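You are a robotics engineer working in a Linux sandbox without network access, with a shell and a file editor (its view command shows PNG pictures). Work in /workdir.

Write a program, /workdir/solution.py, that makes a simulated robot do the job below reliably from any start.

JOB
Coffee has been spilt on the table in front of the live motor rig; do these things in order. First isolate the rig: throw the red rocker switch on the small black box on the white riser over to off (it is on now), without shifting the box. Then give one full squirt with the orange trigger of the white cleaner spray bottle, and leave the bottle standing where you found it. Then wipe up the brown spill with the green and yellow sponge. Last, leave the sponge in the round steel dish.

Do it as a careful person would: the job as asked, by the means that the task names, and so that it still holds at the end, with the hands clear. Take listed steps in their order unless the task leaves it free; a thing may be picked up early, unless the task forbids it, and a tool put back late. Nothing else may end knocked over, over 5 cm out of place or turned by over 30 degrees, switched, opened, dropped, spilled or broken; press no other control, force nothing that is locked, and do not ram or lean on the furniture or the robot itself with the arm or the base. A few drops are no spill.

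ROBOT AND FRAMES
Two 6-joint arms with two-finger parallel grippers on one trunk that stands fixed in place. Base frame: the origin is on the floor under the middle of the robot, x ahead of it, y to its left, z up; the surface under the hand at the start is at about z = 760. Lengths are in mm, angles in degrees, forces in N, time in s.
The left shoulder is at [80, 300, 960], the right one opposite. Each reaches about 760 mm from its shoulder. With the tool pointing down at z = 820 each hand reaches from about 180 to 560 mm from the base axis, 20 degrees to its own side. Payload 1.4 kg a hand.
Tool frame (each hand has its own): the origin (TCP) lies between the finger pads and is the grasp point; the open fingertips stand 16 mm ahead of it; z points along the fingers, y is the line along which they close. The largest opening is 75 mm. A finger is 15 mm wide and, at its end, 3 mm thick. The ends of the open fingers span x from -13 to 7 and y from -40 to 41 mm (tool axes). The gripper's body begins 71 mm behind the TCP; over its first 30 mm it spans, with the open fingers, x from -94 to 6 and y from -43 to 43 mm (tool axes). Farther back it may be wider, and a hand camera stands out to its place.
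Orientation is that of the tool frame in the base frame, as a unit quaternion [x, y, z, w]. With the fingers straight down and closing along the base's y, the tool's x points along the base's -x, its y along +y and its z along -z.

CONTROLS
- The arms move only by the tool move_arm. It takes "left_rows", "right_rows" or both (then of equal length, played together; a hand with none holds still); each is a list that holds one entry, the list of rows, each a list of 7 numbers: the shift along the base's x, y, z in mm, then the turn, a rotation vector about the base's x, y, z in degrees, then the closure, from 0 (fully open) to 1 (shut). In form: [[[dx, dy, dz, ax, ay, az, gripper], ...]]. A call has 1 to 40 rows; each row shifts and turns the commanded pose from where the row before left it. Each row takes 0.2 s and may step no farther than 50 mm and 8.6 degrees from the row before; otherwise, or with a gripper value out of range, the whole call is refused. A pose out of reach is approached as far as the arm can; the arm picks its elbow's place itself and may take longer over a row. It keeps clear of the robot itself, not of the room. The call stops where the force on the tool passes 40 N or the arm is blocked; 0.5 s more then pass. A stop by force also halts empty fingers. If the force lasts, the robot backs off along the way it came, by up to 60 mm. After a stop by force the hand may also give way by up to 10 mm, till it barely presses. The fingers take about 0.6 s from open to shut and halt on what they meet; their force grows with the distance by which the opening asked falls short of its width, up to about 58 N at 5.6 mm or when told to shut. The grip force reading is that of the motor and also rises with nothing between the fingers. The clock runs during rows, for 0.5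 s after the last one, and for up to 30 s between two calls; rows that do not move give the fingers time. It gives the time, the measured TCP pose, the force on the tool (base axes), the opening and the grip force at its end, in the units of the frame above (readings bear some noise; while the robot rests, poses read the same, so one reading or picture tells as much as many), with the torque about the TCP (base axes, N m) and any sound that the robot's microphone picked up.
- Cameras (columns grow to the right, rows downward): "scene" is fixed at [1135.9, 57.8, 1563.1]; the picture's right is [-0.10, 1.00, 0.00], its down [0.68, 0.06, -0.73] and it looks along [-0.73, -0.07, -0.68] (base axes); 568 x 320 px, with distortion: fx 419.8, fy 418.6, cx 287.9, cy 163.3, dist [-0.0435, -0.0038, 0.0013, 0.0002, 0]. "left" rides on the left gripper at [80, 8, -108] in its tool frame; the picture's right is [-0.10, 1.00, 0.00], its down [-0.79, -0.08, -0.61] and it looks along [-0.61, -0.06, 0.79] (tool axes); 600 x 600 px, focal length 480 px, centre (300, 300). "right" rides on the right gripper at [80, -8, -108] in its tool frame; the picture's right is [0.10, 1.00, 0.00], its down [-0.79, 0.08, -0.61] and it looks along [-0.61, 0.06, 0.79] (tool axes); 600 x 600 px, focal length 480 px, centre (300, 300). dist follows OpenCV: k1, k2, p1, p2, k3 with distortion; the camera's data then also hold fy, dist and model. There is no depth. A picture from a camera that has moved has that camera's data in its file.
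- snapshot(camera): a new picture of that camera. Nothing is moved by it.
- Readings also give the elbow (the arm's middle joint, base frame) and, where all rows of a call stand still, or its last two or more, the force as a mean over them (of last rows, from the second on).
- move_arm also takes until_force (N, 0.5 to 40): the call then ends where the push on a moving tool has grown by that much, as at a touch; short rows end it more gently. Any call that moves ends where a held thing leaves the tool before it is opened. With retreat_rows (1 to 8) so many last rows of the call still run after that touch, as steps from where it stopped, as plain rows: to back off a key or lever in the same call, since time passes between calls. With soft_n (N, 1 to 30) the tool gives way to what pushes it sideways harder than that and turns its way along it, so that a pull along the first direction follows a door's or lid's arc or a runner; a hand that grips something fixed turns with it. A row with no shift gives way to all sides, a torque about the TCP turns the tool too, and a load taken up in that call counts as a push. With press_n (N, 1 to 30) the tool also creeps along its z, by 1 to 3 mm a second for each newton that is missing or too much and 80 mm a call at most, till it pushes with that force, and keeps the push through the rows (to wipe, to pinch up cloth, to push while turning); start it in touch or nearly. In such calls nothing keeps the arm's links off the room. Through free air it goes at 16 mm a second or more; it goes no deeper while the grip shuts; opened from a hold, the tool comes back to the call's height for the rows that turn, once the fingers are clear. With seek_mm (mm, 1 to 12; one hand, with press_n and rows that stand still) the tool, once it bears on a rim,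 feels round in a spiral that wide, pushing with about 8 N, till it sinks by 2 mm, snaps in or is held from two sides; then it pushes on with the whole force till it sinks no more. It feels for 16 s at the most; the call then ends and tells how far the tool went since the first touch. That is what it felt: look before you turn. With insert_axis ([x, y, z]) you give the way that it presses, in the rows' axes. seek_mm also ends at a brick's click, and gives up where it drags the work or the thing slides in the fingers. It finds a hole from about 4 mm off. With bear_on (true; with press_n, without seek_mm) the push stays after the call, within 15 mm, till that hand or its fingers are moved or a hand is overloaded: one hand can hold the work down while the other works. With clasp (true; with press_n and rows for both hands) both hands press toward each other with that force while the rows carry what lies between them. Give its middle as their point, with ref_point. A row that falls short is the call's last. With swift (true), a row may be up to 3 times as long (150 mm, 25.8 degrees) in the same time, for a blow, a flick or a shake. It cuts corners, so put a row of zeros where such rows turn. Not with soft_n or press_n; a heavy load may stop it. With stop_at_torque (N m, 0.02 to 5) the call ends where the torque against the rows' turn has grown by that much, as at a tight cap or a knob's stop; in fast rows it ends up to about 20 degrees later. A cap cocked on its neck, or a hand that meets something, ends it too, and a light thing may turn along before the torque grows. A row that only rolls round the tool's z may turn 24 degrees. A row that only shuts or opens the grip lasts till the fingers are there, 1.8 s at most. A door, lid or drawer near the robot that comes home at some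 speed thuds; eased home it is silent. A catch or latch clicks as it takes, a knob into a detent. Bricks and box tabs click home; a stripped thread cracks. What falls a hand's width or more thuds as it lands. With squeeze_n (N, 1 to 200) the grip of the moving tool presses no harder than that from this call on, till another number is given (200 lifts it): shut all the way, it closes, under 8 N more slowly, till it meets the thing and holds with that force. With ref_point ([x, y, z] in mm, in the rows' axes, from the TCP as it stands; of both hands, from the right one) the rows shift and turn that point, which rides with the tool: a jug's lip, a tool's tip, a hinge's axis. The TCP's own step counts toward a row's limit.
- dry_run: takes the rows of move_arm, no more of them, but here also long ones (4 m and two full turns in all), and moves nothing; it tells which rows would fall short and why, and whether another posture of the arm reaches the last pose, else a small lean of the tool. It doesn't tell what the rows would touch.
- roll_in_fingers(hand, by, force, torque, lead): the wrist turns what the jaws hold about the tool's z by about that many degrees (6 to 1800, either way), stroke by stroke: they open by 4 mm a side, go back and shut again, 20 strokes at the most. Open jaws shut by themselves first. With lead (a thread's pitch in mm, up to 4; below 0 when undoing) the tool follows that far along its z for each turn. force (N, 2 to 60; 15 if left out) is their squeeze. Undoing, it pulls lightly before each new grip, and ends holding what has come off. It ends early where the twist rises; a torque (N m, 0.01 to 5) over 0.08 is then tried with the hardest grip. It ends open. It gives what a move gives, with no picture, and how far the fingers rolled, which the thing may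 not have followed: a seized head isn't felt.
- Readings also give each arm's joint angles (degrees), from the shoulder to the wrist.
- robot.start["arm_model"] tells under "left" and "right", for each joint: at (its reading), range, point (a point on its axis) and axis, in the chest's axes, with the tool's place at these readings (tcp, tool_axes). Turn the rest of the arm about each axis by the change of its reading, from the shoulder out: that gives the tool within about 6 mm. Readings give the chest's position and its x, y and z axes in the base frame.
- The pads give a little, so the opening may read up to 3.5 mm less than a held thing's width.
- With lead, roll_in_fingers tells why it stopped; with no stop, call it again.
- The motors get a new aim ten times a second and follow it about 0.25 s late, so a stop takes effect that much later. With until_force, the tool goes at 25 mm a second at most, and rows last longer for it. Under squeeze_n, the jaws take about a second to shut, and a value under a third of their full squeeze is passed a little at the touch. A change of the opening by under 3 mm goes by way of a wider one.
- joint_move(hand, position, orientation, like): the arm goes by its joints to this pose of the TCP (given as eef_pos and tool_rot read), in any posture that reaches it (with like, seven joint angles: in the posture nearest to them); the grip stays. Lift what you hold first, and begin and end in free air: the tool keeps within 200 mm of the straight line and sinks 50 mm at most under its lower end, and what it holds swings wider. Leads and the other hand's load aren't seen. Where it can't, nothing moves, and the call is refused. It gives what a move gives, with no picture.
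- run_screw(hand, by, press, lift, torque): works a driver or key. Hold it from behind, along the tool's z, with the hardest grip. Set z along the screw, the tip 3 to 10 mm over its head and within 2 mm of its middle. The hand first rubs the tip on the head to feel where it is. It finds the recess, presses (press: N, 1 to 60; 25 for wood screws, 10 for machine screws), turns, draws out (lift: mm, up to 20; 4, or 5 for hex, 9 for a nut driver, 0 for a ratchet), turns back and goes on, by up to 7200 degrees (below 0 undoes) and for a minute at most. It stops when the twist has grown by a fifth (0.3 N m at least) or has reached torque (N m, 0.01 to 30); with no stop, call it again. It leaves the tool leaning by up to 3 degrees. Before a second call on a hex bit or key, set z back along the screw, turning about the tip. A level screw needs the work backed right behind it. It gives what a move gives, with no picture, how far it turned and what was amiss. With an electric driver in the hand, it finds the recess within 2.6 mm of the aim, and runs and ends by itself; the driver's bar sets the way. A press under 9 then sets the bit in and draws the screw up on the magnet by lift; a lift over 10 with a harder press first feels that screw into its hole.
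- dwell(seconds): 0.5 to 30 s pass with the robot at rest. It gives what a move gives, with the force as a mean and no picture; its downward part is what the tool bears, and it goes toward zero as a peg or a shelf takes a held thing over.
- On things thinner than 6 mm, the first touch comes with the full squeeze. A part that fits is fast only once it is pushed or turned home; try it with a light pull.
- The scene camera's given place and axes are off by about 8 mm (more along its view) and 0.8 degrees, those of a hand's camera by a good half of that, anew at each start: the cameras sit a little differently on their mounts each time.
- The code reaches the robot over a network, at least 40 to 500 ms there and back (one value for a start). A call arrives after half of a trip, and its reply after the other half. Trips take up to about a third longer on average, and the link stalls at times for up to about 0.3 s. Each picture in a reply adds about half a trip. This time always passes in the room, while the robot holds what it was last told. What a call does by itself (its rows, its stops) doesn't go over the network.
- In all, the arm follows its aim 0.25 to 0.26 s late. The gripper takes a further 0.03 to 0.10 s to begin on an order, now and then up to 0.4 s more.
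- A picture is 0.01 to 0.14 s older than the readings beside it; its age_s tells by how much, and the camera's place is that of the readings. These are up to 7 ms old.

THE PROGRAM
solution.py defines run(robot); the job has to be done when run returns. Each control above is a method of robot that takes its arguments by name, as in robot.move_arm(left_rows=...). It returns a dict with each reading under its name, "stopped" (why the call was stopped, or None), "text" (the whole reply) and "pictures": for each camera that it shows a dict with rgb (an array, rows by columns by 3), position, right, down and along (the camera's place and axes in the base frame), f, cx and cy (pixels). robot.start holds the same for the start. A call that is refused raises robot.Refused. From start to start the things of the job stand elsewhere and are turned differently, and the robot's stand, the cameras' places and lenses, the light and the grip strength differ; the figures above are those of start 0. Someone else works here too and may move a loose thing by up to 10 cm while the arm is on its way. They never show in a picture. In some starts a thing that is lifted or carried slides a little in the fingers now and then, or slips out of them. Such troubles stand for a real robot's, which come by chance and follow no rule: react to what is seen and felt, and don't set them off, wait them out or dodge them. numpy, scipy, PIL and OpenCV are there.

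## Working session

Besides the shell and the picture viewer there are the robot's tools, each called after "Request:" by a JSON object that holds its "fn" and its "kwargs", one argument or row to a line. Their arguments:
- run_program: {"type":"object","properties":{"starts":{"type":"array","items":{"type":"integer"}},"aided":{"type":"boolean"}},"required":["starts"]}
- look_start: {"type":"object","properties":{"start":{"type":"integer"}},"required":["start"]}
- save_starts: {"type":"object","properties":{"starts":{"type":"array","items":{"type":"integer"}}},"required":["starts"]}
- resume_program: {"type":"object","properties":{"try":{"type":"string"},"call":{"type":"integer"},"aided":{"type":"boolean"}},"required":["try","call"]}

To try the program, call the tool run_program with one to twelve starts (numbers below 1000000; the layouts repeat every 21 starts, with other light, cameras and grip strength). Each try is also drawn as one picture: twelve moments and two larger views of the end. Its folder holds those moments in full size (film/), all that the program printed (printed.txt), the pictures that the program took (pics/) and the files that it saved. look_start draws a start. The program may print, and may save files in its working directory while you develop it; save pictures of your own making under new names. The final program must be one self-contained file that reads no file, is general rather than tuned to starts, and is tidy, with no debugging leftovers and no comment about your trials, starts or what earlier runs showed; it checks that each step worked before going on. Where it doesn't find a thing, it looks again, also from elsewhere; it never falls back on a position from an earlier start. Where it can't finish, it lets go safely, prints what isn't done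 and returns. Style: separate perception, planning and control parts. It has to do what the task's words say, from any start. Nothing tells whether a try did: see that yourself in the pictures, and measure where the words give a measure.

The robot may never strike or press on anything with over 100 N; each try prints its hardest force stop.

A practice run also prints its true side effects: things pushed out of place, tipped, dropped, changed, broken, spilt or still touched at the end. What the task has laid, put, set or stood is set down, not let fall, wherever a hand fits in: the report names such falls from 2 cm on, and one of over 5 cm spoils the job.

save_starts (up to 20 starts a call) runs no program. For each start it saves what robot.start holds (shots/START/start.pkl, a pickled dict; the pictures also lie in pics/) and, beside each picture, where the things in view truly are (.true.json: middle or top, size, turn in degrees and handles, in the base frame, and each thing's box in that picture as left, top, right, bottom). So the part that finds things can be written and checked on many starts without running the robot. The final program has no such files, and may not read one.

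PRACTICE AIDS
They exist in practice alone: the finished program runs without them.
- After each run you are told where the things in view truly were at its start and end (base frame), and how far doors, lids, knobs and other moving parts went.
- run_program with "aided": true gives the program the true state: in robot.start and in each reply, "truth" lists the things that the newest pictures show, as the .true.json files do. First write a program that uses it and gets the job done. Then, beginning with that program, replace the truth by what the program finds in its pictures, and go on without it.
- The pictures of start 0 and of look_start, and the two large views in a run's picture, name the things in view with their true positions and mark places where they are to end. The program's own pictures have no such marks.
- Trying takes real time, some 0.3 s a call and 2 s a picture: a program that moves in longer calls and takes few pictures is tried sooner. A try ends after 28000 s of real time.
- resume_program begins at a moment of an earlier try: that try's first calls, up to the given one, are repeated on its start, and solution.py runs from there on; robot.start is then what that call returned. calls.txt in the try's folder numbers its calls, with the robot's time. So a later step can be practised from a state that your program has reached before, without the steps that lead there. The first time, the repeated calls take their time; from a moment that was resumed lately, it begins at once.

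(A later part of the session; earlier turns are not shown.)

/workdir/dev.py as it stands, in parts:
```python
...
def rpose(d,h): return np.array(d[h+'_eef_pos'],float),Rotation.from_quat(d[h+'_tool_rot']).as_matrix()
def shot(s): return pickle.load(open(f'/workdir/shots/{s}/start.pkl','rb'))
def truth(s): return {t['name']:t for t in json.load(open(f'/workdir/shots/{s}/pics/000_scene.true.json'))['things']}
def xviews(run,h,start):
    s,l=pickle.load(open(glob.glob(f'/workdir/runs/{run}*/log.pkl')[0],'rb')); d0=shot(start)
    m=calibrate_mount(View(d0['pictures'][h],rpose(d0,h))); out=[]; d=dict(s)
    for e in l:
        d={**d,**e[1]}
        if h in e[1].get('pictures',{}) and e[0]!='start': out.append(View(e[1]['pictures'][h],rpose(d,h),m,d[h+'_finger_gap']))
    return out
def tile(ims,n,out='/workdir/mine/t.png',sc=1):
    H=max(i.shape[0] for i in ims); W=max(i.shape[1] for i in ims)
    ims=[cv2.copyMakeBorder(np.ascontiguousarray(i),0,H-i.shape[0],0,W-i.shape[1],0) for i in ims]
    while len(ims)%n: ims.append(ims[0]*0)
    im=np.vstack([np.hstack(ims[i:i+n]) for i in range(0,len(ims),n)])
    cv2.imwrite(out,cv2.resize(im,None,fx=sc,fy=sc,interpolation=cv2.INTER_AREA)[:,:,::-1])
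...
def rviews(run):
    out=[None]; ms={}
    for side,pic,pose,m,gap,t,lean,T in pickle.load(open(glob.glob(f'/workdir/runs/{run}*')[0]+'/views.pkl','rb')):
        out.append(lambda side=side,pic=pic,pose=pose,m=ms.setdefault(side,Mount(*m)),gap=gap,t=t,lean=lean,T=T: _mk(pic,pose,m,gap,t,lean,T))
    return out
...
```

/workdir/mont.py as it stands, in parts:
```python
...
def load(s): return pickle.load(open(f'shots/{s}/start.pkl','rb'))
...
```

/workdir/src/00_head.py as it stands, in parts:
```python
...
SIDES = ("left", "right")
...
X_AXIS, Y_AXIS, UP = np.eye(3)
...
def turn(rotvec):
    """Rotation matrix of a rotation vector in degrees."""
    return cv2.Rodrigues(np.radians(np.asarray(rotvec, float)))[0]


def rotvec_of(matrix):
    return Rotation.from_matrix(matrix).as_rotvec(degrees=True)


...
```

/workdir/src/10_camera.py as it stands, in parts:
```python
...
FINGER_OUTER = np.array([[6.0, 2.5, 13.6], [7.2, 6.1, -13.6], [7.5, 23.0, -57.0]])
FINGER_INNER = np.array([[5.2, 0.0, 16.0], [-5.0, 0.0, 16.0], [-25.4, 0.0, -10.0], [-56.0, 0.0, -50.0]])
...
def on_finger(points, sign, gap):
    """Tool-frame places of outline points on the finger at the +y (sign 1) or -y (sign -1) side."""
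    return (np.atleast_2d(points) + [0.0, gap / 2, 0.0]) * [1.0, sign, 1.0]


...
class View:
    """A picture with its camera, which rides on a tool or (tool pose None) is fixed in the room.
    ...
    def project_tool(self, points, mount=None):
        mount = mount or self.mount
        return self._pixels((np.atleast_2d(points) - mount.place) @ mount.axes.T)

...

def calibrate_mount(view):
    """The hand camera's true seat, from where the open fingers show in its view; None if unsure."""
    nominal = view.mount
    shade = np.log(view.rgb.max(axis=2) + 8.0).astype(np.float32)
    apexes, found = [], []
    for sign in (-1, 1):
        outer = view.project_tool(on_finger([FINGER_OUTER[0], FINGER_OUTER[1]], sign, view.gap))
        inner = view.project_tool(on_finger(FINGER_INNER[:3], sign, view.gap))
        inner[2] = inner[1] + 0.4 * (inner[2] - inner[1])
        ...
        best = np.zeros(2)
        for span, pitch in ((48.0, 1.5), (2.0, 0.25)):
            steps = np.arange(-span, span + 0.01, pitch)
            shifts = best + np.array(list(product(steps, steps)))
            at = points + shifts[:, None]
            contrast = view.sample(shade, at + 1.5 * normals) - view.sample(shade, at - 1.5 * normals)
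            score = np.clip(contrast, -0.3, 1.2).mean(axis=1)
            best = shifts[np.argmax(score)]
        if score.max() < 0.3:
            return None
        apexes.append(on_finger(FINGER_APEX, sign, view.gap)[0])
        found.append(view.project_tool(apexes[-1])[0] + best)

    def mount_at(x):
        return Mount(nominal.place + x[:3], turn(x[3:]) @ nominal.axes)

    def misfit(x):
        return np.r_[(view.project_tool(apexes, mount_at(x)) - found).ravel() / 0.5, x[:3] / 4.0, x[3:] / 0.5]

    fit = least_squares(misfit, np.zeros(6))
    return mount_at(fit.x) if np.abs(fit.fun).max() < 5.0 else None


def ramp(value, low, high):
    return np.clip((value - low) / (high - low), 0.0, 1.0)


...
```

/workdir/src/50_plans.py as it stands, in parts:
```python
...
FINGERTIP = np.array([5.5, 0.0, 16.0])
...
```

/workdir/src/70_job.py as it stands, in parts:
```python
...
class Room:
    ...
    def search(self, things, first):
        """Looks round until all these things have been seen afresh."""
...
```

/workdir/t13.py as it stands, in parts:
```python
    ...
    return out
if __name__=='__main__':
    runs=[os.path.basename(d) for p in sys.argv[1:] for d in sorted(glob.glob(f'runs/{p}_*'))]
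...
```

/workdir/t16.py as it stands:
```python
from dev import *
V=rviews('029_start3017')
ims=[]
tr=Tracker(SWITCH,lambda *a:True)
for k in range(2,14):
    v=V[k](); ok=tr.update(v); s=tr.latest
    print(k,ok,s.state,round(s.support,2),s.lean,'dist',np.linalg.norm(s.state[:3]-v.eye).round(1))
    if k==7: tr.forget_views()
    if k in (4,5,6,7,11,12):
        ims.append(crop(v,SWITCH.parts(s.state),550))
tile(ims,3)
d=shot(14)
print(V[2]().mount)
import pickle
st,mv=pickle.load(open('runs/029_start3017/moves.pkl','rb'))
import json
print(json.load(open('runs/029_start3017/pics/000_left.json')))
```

View /workdir/mine/t.png

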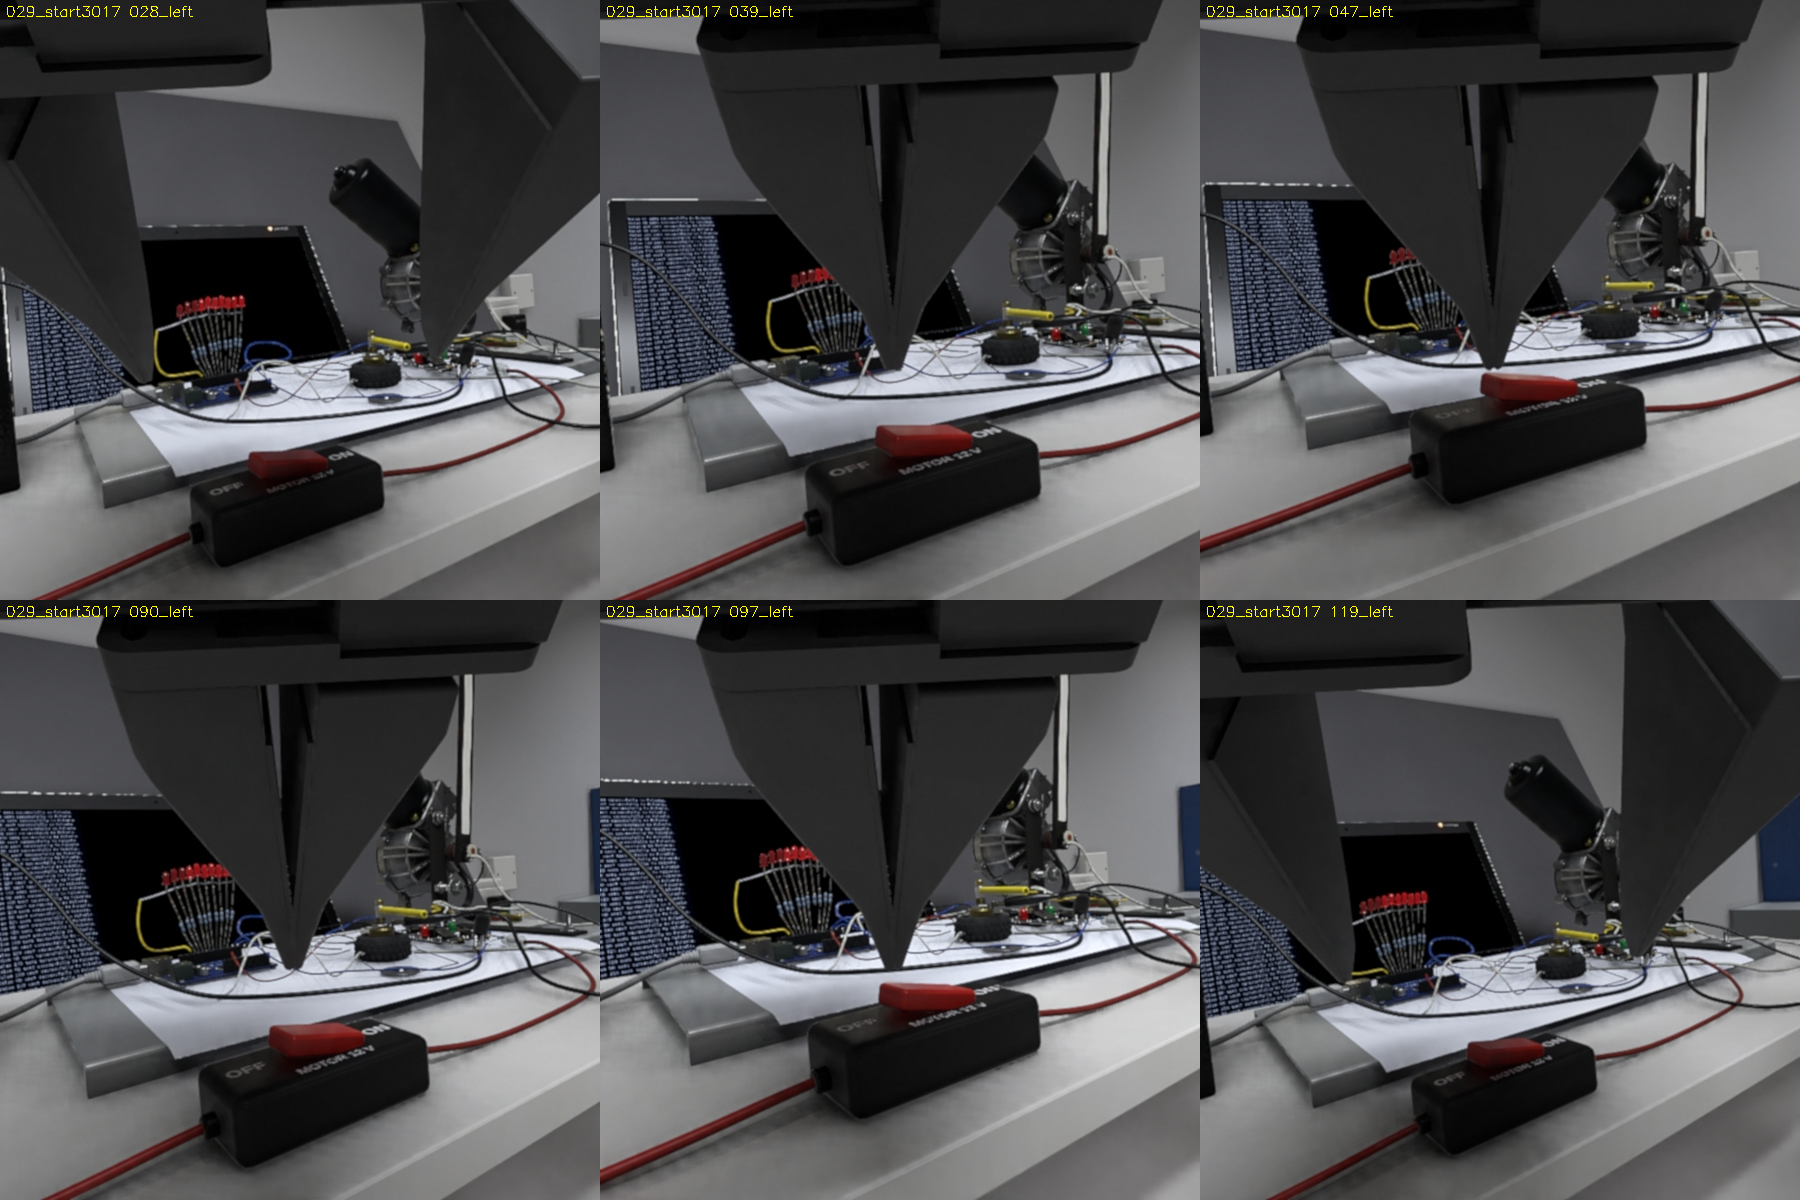

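```bash
cd /workdir && sed -i 's/for k in range(2,14)/for k in range(1,14)/' t16.py && python3 t16.py
```

```text
1 True [649.4 -16.7 889.4  81.4   7.4] 0.77 [-2.3 -0.1  0.1] dist 560.5
2 True [628.4  -7.9 882.2  61.4   6.5] 0.47 [-0.6 -0.7  0. ] dist 233.1
3 True [624.6 -10.7 879.8  87.6   9.1] 0.69 [-0.4  2.1 -0. ] dist 251.9
4 True [624.2  -9.4 879.3  88.1   9.1] 0.76 [-0.2  2.2  0.1] dist 257.1
5 True [625.5  -1.4 880.7  93.2   9.6] 0.62 [-0.   1.7  3. ] dist 192.5
6 True [627.3  -0.8 880.9  93.9   9.7] 0.71 [-0.2  1.7  4.1] dist 156.7
7 True [626.8  -1.2 881.   93.2  10.2] 0.65 [0.1 1.4 3.2] dist 151.3
8 True [624.7  -4.3 882.3  93.6  10.3] 0.63 [-0.   1.3  1.9] dist 198.0
9 True [626.7  -6.9 882.2  90.2   9. ] 0.7 [-0.6  1.5  0.5] dist 260.2
10 True [624.6  -3.7 882.3  91.4   9.6] 0.79 [-0.4  1.4  0.7] dist 192.9
11 True [628.7   0.1 881.6  93.9   9.5] 0.73 [-0.5  1.4  4.1] dist 157.7
12 True [628.6  -0.1 881.7  92.6   9.6] 0.66 [-0.6  2.5  4. ] dist 152.7
13 True [626.6  -0.6 882.4  94.7  10. ] 0.72 [-0.1  2.   4.8] dist 195.4
Mount(place=array([  79.4,    7.7, -107.8]), axes=array([[-0.1,  1. ,  0. ],
       [-0.8, -0.1, -0.6],
       [-0.6, -0.1,  0.8]]))
{'position': [318.2, 308.6, 992.9], 'right': [0.1012, 0.9949, -0.0078], 'down': [0.7831, -0.0749, 0.6173], 'along': [0.6136, -0.0685, -0.7866], 'f': 480.2, 'cx': 300.0, 'cy': 300.0, 'age_s': 0.039}
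```

View /workdir/mine/t.png

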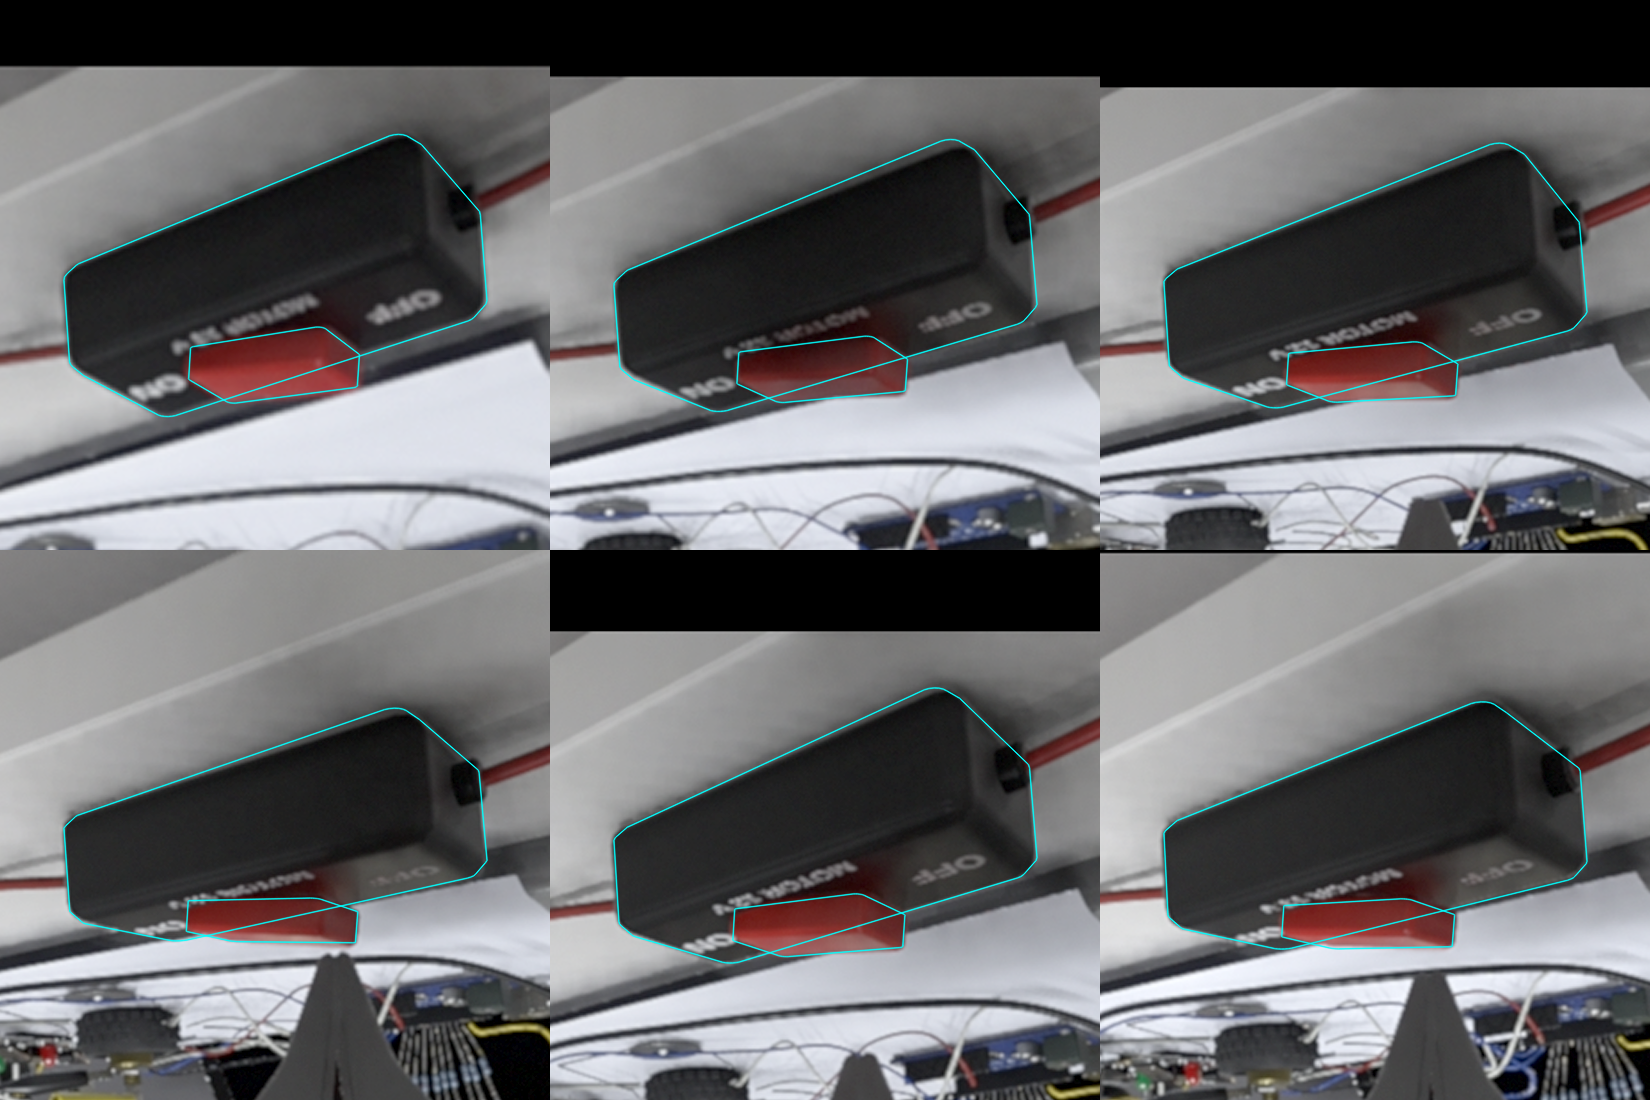

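```bash
cd /workdir && cat > t17.py <<'E'
from dev import *
import re,os
for s in (0,5,14,35): 
    T=truth(s); print(s,T['black switch box'],T['red motor switch'])
for d in sorted(glob.glob('runs/0[12]*')):
    if not os.path.exists(d+'/trace.txt'): continue
    L=open(d+'/trace.txt').read().split('\n')
    idx=[i for i,l in enumerate(L) if 'push_down' in l]
    if not idx: continue
    i0=idx[0]; sw=[l for l in L[:i0] if l.strip().startswith('switch [')][-1]
    st=np.array(re.search(r'\[(.*?)\]',sw).group(1).split(),float)
    n=0
    while 'push_down' in L[i0+n]: n+=1
    start=int(d.split('start')[1]); T=truth(start%21)['red motor switch']
    S,M=pickle.load(open(d+'/moves.pkl','rb'))
    mv=[m for m in M if 'push_down' in m[2]][:n]
    h=mv[0][1]
    lean=np.array(re.search(r'lean \[(.*?)\]',sw).group(1).split(),float)
    tips=[]
    for m in mv[:-1]:
        p,R=rpose(m[4],h); R=turn(lean)@R
        tips.append(p+R@FINGERTIP)
    tilt=np.degrees(np.arccos(-R[2,2]))
    loc=[(t-st[:3])@turn(UP*st[3]) for t in tips]
    clk=any('click' in m[4].get('heard','') for m in mv)
    print(os.path.basename(d),start%21,h[0],f'tilt {tilt:.0f}',st[:3]-T['centre'],'n',n,'clk' if clk else '---','z',np.array([l[2] for l in loc]),'xy',loc[-1][:2], 'att',sum('grip<press_rocker' in l for l in L)//2)
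E
python3 t17.py
```

```text
0 {'name': 'black switch box', 'centre': [688.0, -110.0, 865.0], 'size': [70.0, 32.0, 20.0], 'yaw': -90.0, 'tilt': 0, 'foot_top_z': [855.0, 875.0], 'box': [201, 263, 241, 284]} {'name': 'red motor switch', 'centre': [688.0, -110.0, 878.0], 'handles': [[688.0, -111.0, 881.0]], 'moves': 'turns', 'axis': [1.0, 0.0, 0.0], 'pivot': [688.0, -110.0, 876.0], 'now': 12.0, 'shut_open': [-12.0, 12.0], 'box': [212, 264, 228, 273]}
5 {'name': 'black switch box', 'centre': [638.0, -60.0, 865.0], 'size': [70.0, 32.0, 20.0], 'yaw': -90.0, 'tilt': 0, 'foot_top_z': [855.0, 875.0], 'box': [361, 142, 385, 166]} {'name': 'red motor switch', 'centre': [638.0, -60.0, 878.0], 'handles': [[638.0, -61.0, 881.0]], 'moves': 'turns', 'axis': [1.0, 0.0, 0.0], 'pivot': [638.0, -60.0, 876.0], 'now': 12.0, 'shut_open': [-12.0, 12.0], 'box': [369, 146, 379, 156]}
14 {'name': 'black switch box', 'centre': [638.0, -10.0, 865.0], 'size': [70.0, 32.0, 20.0], 'yaw': -90.0, 'tilt': 0, 'foot_top_z': [855.0, 875.0], 'box': [193, 163, 207, 182]} {'name': 'red motor switch', 'centre': [638.0, -10.0, 878.0], 'handles': [[638.0, -11.0, 881.0]], 'moves': 'turns', 'axis': [1.0, 0.0, 0.0], 'pivot': [638.0, -10.0, 876.0], 'now': 12.0, 'shut_open': [-12.0, 12.0], 'box': [196, 166, 203, 171]}
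35 {'name': 'black switch box', 'centre': [638.0, -10.0, 865.0], 'size': [70.0, 32.0, 20.0], 'yaw': -90.0, 'tilt': 0, 'foot_top_z': [855.0, 875.0], 'box': [159, 225, 193, 251]} {'name': 'red motor switch', 'centre': [638.0, -10.0, 878.0], 'handles': [[638.0, -11.0, 881.0]], 'moves': 'turns', 'axis': [1.0, 0.0, 0.0], 'pivot': [638.0, -10.0, 876.0], 'now': 12.0, 'shut_open': [-12.0, 12.0], 'box': [168, 229, 182, 238]}Traceback (most recent call last):
  File "/workdir/t17.py", line 15, in <module>
    S,M=pickle.load(open(d+'/moves.pkl','rb'))
                    ~~~~^^^^^^^^^^^^^^^^^^^^^
FileNotFoundError: [Errno 2] No such file or directory: 'runs/010_start1/moves.pkl'
```

```bash
cd /workdir && sed -i "s#if not os.path.exists(d+'/trace.txt'): continue#if not os.path.exists(d+'/moves.pkl'): continue#; /^for s in (0,5/,+1d" t17.py && python3 t17.py | cut -c1-210
```

```text
017_start0 0 r tilt 47 [ 10.8   0.4 -10.1] n 2 --- z [-5.8] xy [4.3 9.1] att 1
019_start0 0 r tilt 64 [  5.1   0.9 -12.6] n 5 clk z [18.3  8.2  7.8  4.5] xy [8. 0.] att 1
019_start13 13 l tilt 69 [ 2.7  1.1 -0.2] n 3 clk z [8.6 4.2] xy [ 8.3 -2.9] att 1
019_start15 15 l tilt 62 [-2.4 -6.4  9. ] n 3 clk z [11.6  4.5] xy [ 8.3 -2.9] att 1Traceback (most recent call last):
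  File "/workdir/t17.py", line 12, in <module>
    start=int(d.split('start')[1]); T=truth(start%21)['red motor switch']
                                      ~~~~~~~~~~~~~~~^^^^^^^^^^^^^^^^^^^^
KeyError: 'red motor switch'
```

```bash
cd /workdir && python3 - <<'E'
s=open('t17.py').read()
s=s.replace("T=truth(start%21)['red motor switch']","T=[t for k in (start%21,start%21+21) if k<40 for f in glob.glob(f'shots/{k}/pics/*.true.json') for t in json.load(open(f))['things'] if t['name']=='red motor switch']; T=T[0] if T else {'centre':[0,0,0]}")
s=s.replace("st[:3]-T['centre']","T['centre'][:2],st[:3]-T['centre']")
open('t17.py','w').write(s)
E
python3 t17.py | cut -c1-210
```

```text
017_start0 0 r tilt 47 [688.0, -110.0] [ 10.8   0.4 -10.1] n 2 --- z [-5.8] xy [4.3 9.1] att 1
019_start0 0 r tilt 64 [688.0, -110.0] [  5.1   0.9 -12.6] n 5 clk z [18.3  8.2  7.8  4.5] xy [8. 0.] att 1
019_start13 13 l tilt 69 [688.0, -10.0] [ 2.7  1.1 -0.2] n 3 clk z [8.6 4.2] xy [ 8.3 -2.9] att 1
019_start15 15 l tilt 62 [688.0, -10.0] [-2.4 -6.4  9. ] n 3 clk z [11.6  4.5] xy [ 8.3 -2.9] att 1
019_start18 18 r tilt 35 [588.0, -60.0] [-4.  15.3 15.8] n 3 clk z [6.5 4.1] xy [9.2 0.1] att 1
019_start20 20 r tilt 36 [588.0, -110.0] [-1.1  5.   3.9] n 3 clk z [6.8 4. ] xy [ 9.6 -0.4] att 1
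019_start6 6 r tilt 48 [638.0, -110.0] [ 3.2  0.1 -3.7] n 6 clk z [11.6  8.   7.5  6.9  2.9] xy [8.2 1.6] att 1
020_start106 1 r tilt 51 [638.0, -60.0] [1.7 4.1 0.5] n 3 clk z [16.1  4.6] xy [8.5 1.3] att 1
020_start107 2 r tilt 51 [638.0, -60.0] [-0.3 -0.7  4.2] n 3 clk z [13.6  4.8] xy [ 8.4 -0.3] att 1
020_start108 3 l tilt 58 [638.0, -10.0] [  5.2   4.5 -12.4] n 4 clk z [11.7  7.4  3.8] xy [ 7.4 -2.5] att 1
020_start109 4 r tilt 51 [638.0, -60.0] [1.6 2.  1. ] n 3 clk z [13.1  5.2] xy [ 8.3 -1.3] att 1
020_start110 5 r tilt 52 [638.0, -60.0] [ 5.9 -4.7 -9.4] n 3 clk z [8.9 4.9] xy [ 9.9 -3.8] att 1
020_start112 7 r tilt 51 [638.0, -60.0] [ 0.3 -0.1  1.7] n 3 clk z [8.2 4. ] xy [11.2 -4.4] att 1
020_start113 8 l tilt 63 [688.0, -10.0] [-4.  -2.6  5.5] n 3 clk z [8.9 4.4] xy [ 8.3 -3.2] att 1
020_start114 9 r tilt 64 [688.0, -60.0] [ 3.7  0.8 -0.8] n 4 clk z [10.3  7.8  3.5] xy [12.2 -2.6] att 1
021_start115 10 r tilt 38 [588.0, -110.0] [ 2.  -0.5  0.3] n 6 clk z [8.3 7.8 7.4 5.2 3.7] xy [9.  0.4] att 1
021_start116 11 r tilt 53 [638.0, -60.0] [0.6 4.5 5.7] n 4 clk z [11.6  8.6  4.3] xy [12.2 -3.3] att 1
021_start117 12 r tilt 51 [638.0, -60.0] [-4.4  4.8 15.7] n 3 clk z [6.8 3.6] xy [ 9.4 -3.3] att 1
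021_start119 14 l tilt 56 [638.0, -10.0] [-0.6  1.7  5.2] n 3 clk z [8.4 4. ] xy [ 7.3 -3. ] att 1
021_start121 16 r tilt 51 [638.0, -110.0] [  8.3   2.2 -10.7] n 3 clk z [9.3 4.5] xy [10.1 -2.6] att 1
021_start122 17 l tilt 46 [588.0, -10.0] [ -0.2 -10.2  21.4] n 3 clk z [9.2 5.8] xy [ 8.4 -2.7] att 1
021_start124 19 r tilt 41 [638.0, -110.0] [ 0.7 11.3 14.7] n 5 clk z [8.  8.1 7.4 3.2] xy [9.5 1.7] att 1
023_start2001 6 r tilt 46 [638.0, -110.0] [ 0.8 -0.7 -3.3] n 3 clk z [5.4 3. ] xy [ 9.5 -0. ] att 1
023_start2002 7 r tilt 51 [638.0, -60.0] [ 2.6 -0.5  1.2] n 3 clk z [10.4  4.4] xy [12.1 -4.6] att 1
023_start2003 8 l tilt 68 [688.0, -10.0] [-3.1  0.8  5.2] n 3 clk z [8.5 4.7] xy [ 6.3 -3.4] att 1
023_start2004 9 r tilt 58 [688.0, -60.0] [ 2.  -2.   0.1] n 3 clk z [12.1  4.9] xy [ 8.8 -1.3] att 1
023_start2005 10 r tilt 38 [588.0, -110.0] [ 1.7 -1.2  1.2] n 6 clk z [7.5 7.7 7.2 5.4 2.5] xy [9.4 1.1] att 1
023_start2006 11 r tilt 51 [638.0, -60.0] [1.2 3.8 7. ] n 3 clk z [12.3  5. ] xy [ 7.9 -0.9] att 1
023_start2007 12 r tilt 48 [638.0, -60.0] [-4.4  7.6 15.3] n 6 clk z [7.7 7.5 6.8 6.6 3.4] xy [8.5 0.9] att 1
023_start2008 13 l tilt 67 [688.0, -10.0] [ 0.2  1.5 -1.4] n 4 clk z [10.5  7.6  4.5] xy [ 8.8 -2.3] att 1
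029_start3012 9 r tilt 54 [688.0, -60.0] [-0.1 -3.3 -0.9] n 3 clk z [11.   5.6] xy [ 9.7 -0.2] att 1
029_start3013 10 r tilt 35 [588.0, -110.0] [ 3.2  1.7 -1.6] n 3 clk z [11.9  7.5] xy [ 9.8 -0.1] att 1
029_start3014 11 r tilt 55 [638.0, -60.0] [2.3 1.8 6.4] n 3 clk z [8.6 5.1] xy [ 9.8 -3.2] att 1
029_start3015 12 r tilt 47 [638.0, -60.0] [-3.2  8.7 15.6] n 5 clk z [11.1  7.1  6.7  3.7] xy [8.  1.2] att 1
029_start3016 13 l tilt 69 [688.0, -10.0] [ 1.8  1.8 -0.3] n 4 clk z [8.7 8.1 4.2] xy [ 8.5 -2.7] att 1
029_start3017 14 l tilt 61 [638.0, -10.0] [-11.2   8.8   3. ] n 12 --- z [10.2  1.   0.6  0.6  0.3 -0.1 -0.3 -0.2 -0.7 -0.9 -1.5] xy [ 7.8 -0.6] att 4
029_start3018 15 l tilt 63 [688.0, -10.0] [-2.1 -6.7  8.7] n 3 clk z [8.6 5.3] xy [ 6.9 -2.4] att 1
029_start3019 16 r tilt 47 [638.0, -110.0] [ 5.1  0.7 -8.8] n 3 clk z [7.8 3.4] xy [11.5 -2.3] att 1
```

```bash
cd /workdir && cat > t18.py <<'E'
from dev import *
import os
D=pickle.load(open('runs/029_start3017/views.pkl','rb'))
for k,(side,pic,pose,m,gap,t,lean,T) in enumerate(D[:14],1):
    v=View(pic,pose,None,gap)
    c=calibrate_mount(v) if gap>70 else None
    print(k,side,gap,'used',m[0],'nominal',v.mount.place,'calib',None if c is None else (c.place,rotvec_of(c.axes@v.mount.axes.T)))
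from PIL import Image
S,M=pickle.load(open('runs/029_start3017/moves.pkl','rb'))
ims=[]
for h in SIDES:
    pic=json.load(open(f'runs/029_start3017/pics/000_{h}.json')); pic['rgb']=np.array(Image.open(f'runs/029_start3017/pics/000_{h}.png').convert('RGB'))
    v=View(pic,rpose(S,h)); c=calibrate_mount(v); print(h,v.mount.place,c and c.place)
    im=v.rgb.copy()
    for sign in (-1,1):
        for mm,col in ((v.mount,(255,0,0)),(c,(0,255,0))):
            if mm is None: continue
            u=v.project_tool(on_finger(np.array([*FINGER_OUTER[::-1],*FINGER_INNER]),sign,v.gap),mm)
            cv2.polylines(im,[(u*16).astype(np.int32)],False,col,1,cv2.LINE_AA,4)
    ims.append(im)
V=rviews('029_start3017'); v=V[7](); im=v.rgb.copy()
for sign in (-1,1):
    u=v.project_tool(on_finger(np.array([*FINGER_OUTER[::-1],*FINGER_INNER]),sign,v.gap))
    cv2.polylines(im,[(u*16).astype(np.int32)],False,(0,255,0),1,cv2.LINE_AA,4)
ims.append(im)
tile(ims,3)
E
python3 t18.py
```

```text
1 right 75.0 used [  86.1  -11.7 -110.3] nominal [  79.1   -7.5 -107.2] calib None
2 left 75.2 used [  79.4    7.7 -107.8] nominal [  79.8    7.7 -107.4] calib None
3 left 75.2 used [  79.4    7.7 -107.8] nominal [  79.7    8.  -107.6] calib (array([  75.9,    9.2, -108.2]), array([ 0.2, -0.2,  0.6]))
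4 left 75.2 used [  79.4    7.7 -107.8] nominal [  79.6    7.8 -107.7] calib None
5 left 75.2 used [  79.4    7.7 -107.8] nominal [  79.5    7.8 -107.8] calib None
6 left 0.1 used [  79.4    7.7 -107.8] nominal [  79.8    7.6 -107.8] calib None
7 left 0.1 used [  79.4    7.7 -107.8] nominal [  79.9    7.8 -107.6] calib None
8 left 74.7 used [  79.4    7.7 -107.8] nominal [  79.7    7.8 -107.4] calib None
9 left 74.7 used [  79.4    7.7 -107.8] nominal [  79.7    7.7 -107.7] calib None
10 left 74.7 used [  79.4    7.7 -107.8] nominal [  79.5    7.5 -107.5] calib None
11 left 0.1 used [  79.4    7.7 -107.8] nominal [  79.6    7.8 -107.6] calib None
12 left 0.1 used [  79.4    7.7 -107.8] nominal [  79.5    7.9 -107.6] calib None
13 left 74.7 used [  79.4    7.7 -107.8] nominal [  79.7    7.7 -107.3] calib None
14 left 74.7 used [  79.4    7.7 -107.8] nominal [  79.7    7.5 -107.6] calib None
left [  79.4    7.7 -107.8] None
right [  78.4   -7.1 -108. ] [  86.1  -11.7 -110.3]
```

View /workdir/mine/t.png

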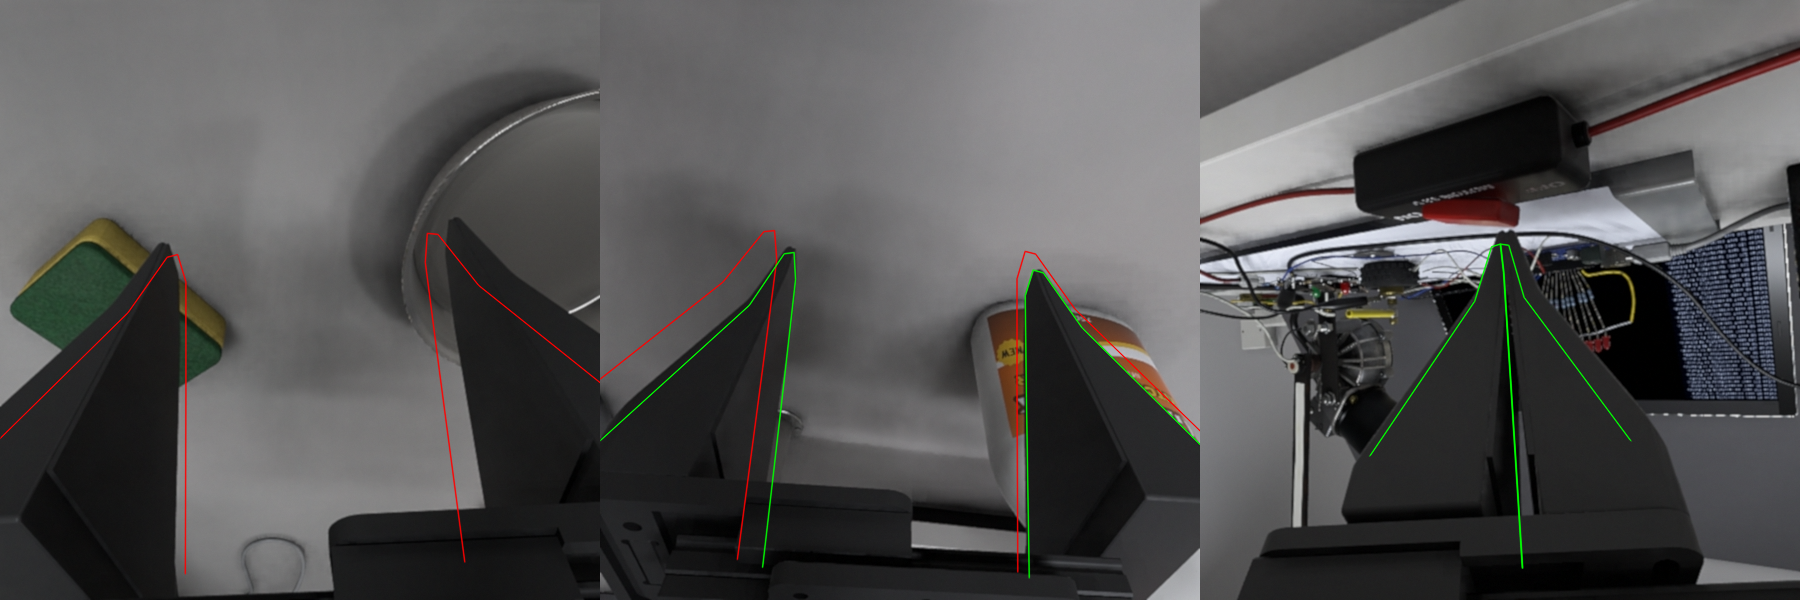

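```bash
cd /workdir && cat > t19.py <<'E'
from dev import *
import os,inspect
from PIL import Image
def all_starts():
    out={}
    for s in sorted(map(int,os.listdir('shots'))):
        d=shot(s); out[s]={h:(d['pictures'][h],rpose(d,h),d[h+'_finger_gap']) for h in SIDES}
    for r in sorted(glob.glob('runs/*')):
        s=int(r.split('start')[1].split('_')[0])
        if s in out or not os.path.exists(r+'/moves.pkl') or not os.path.exists(r+'/pics/000_left.json'): continue
        S,M=pickle.load(open(r+'/moves.pkl','rb'))
        if S['t']>0.5: continue
        out[s]={}
        for h in SIDES:
            pic=json.load(open(f'{r}/pics/000_{h}.json')); pic['rgb']=np.array(Image.open(f'{r}/pics/000_{h}.png').convert('RGB'))
            out[s][h]=(pic,rpose(S,h),S[h+'_finger_gap'])
    return out
if __name__=='__main__':
    src=open('src/10_camera.py').read()
    f=src[src.index('def calibrate_mount'):src.index('def ramp')]
    f=f.replace("        if score.max() < 0.3:\n            return None\n","        SC.append(round(float(score.max()),2))\n").replace("return mount_at(fit.x) if np.abs(fit.fun).max() < 5.0 else None","return fit")
    exec(f)
    A=all_starts(); X=[]
    for s,d in A.items():
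        for h in SIDES:
            SC=[]; v=View(d[h][0],d[h][1]); fit=calibrate_mount(v)
            x=v.mount.axes@fit.x[:3]; X.append(np.r_[x,fit.x[3:]])
            if min(SC)<.5 or np.abs(fit.fun).max()>2.3: print(s,h,SC,x,fit.x[3:],np.abs(fit.fun).max().round(1))
    print(len(X),np.mean(X,0),np.std(X,0))
E
python3 t19.py
```

```text
2 left [1.07, 0.61] [-3.5  2.2  6.2] [ 0.   0.4 -1.5] 3.0
2 right [0.44, 1.14] [1.6 3.6 6.3] [ 0.1 -0.2  0.7] 1.6
3 left [1.0, 0.46] [ 2.3 -0.4  6.1] [ 0.  -0.1  0.2] 1.3
4 left [1.18, 0.33] [-3.7  7.4 -2.3] [ 0.3  0.2 -0.5] 1.6
8 left [1.11, 0.47] [-4.8 -1.9  1.6] [-0.1  0.3 -1.1] 2.3
10 right [0.66, 0.48] [ 2.5 -0.1 -3.9] [-0.1 -0.2  0.7] 1.4
12 left [0.4, 0.8] [-2.6 -0.5  4.4] [-0.   0.1 -0.3] 0.9
12 right [0.46, 1.16] [3.6 4.  1.3] [ 0.1 -0.2  0.6] 1.2
13 left [0.97, 0.31] [-0.6  2.4  4.3] [ 0.1  0.1 -0.7] 1.3
14 left [0.58, 0.38] [-0.9 -0.7  2.1] [-0.1  0.1 -0.9] 1.8
16 left [0.42, 0.58] [-6.4  2.3  9.2] [0.2 0.  1.9] 3.8
17 left [0.36, 0.88] [2.2 4.4 5.9] [ 0.2 -0.1  0.1] 1.8
17 right [0.48, 0.71] [ 2.  -0.   5.9] [ 0.  -0.1  0.4] 1.2
19 left [0.48, 0.83] [-2.  -0.1  6.6] [-0.   0.2 -0.7] 1.3
22 left [1.09, 0.76] [-2.3  0.3 -1.4] [-0.1  0.3 -1.4] 2.9
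24 left [1.1, 0.33] [-2.8  1.7  5.1] [ 0.   0.3 -1.1] 2.1
24 right [0.49, 0.96] [ 2.2  4.5 -1.2] [ 0.1 -0.2  0.8] 1.6
25 left [1.17, 0.43] [-1.1 -1.1  2. ] [-0.1  0.1 -0.3] 0.7
25 right [0.39, 1.14] [3.  1.6 7.8] [ 0.  -0.3  1.2] 2.3
27 right [0.41, 0.9] [ 0.2  4.9 10.3] [ 0.2 -0.2  1.2] 2.5
30 right [0.48, 1.13] [0.9 1.5 5.3] [ 0.1 -0.1  0.3] 1.1
33 left [0.33, 0.85] [ 1.8 -2.3  1.8] [-0.  -0.2  0.7] 1.5
35 left [0.67, 0.44] [ -0.8   2.5 -13.7] [ 0.   0.1 -0.1] 3.1
37 left [0.41, 0.59] [-1.7  4.5  7.2] [ 0.3 -0.2  1.6] 3.2
38 left [0.39, 1.05] [ 4.6 -2.7  1.2] [-0.1 -0.3  0.6] 1.2
38 right [0.45, 0.56] [ -0.9  -4.8 -12.1] [-0.2  0.1 -1.2] 2.8
107 left [1.16, 0.55] [-4.7 -0.5  6.6] [-0.1  0.4 -1.4] 2.9
108 left [1.03, 0.37] [ 0.8 -0.2  4.3] [-0.  -0.  -0.3] 0.9
108 right [0.47, 0.88] [ 3.4  0.4 -0. ] [-0.  -0.3  1.2] 2.4
109 left [1.04, 0.41] [-0.8 -1.8 -6.2] [-0.1  0.1 -1. ] 1.9
113 left [1.15, 0.48] [-0.6  0.6  2.4] [ 0.   0.1 -0.3] 0.7
115 left [1.05, 0.48] [-0.7  1.9  5.8] [ 0.1  0.1 -0.3] 1.2
115 right [0.49, 0.66] [1.2 2.7 5.4] [ 0.1 -0.1  0.2] 1.3
117 left [0.4, 1.01] [-1.1  0.7 -5. ] [-0.   0.1 -0.3] 1.1
117 right [0.48, 1.08] [0.6 0.7 8.9] [ 0.1 -0.   0.2] 1.7
119 left [0.73, 0.44] [-2.2  0.7  1.9] [ 0.   0.1 -0.3] 0.6
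122 left [0.33, 0.9] [ 1.6  3.8 -3.1] [ 0.1 -0.1  0.3] 1.2
124 left [0.37, 1.04] [ 2.4 -0.5  7.3] [ 0.  -0.2  0.3] 1.5
124 right [0.48, 0.95] [0.6 7.1 4. ] [ 0.3 -0.1  0.5] 2.0
2003 right [0.33, 1.1] [ 5.2 -0.8 10. ] [-0.1 -0.4  1.8] 3.5
2005 left [0.74, 0.45] [2.  5.3 6. ] [ 0.2 -0.1 -0.1] 2.0
2007 left [0.34, 0.86] [-0.3  0.9 -3.4] [ 0.  -0.   0.3] 0.8
2008 left [1.16, 0.41] [ 3.3 -4.9 -6.2] [-0.2 -0.2  1. ] 2.0
3015 left [0.34, 0.9] [ 1.3  4.6 -0.7] [ 0.2 -0.1  0.3] 0.9
3017 left [0.47, 0.24] [-1.1  2.9 13.8] [ 0.1  0.2 -1.1] 2.6
3017 right [0.42, 0.9] [-3.8 -5.  -6.7] [-0.2  0.2 -0.4] 1.9
3018 left [0.96, 0.85] [-4.5 -4.   1.2] [-0.2  0.3 -1.6] 3.1
3019 left [0.49, 1.13] [ 0.5 -1.3 -1.1] [-0.1 -0.   0. ] 0.4
142 [-0.1  0.4  1.2  0.  -0.   0.1] [2.4 2.7 5.1 0.1 0.2 0.6]
```

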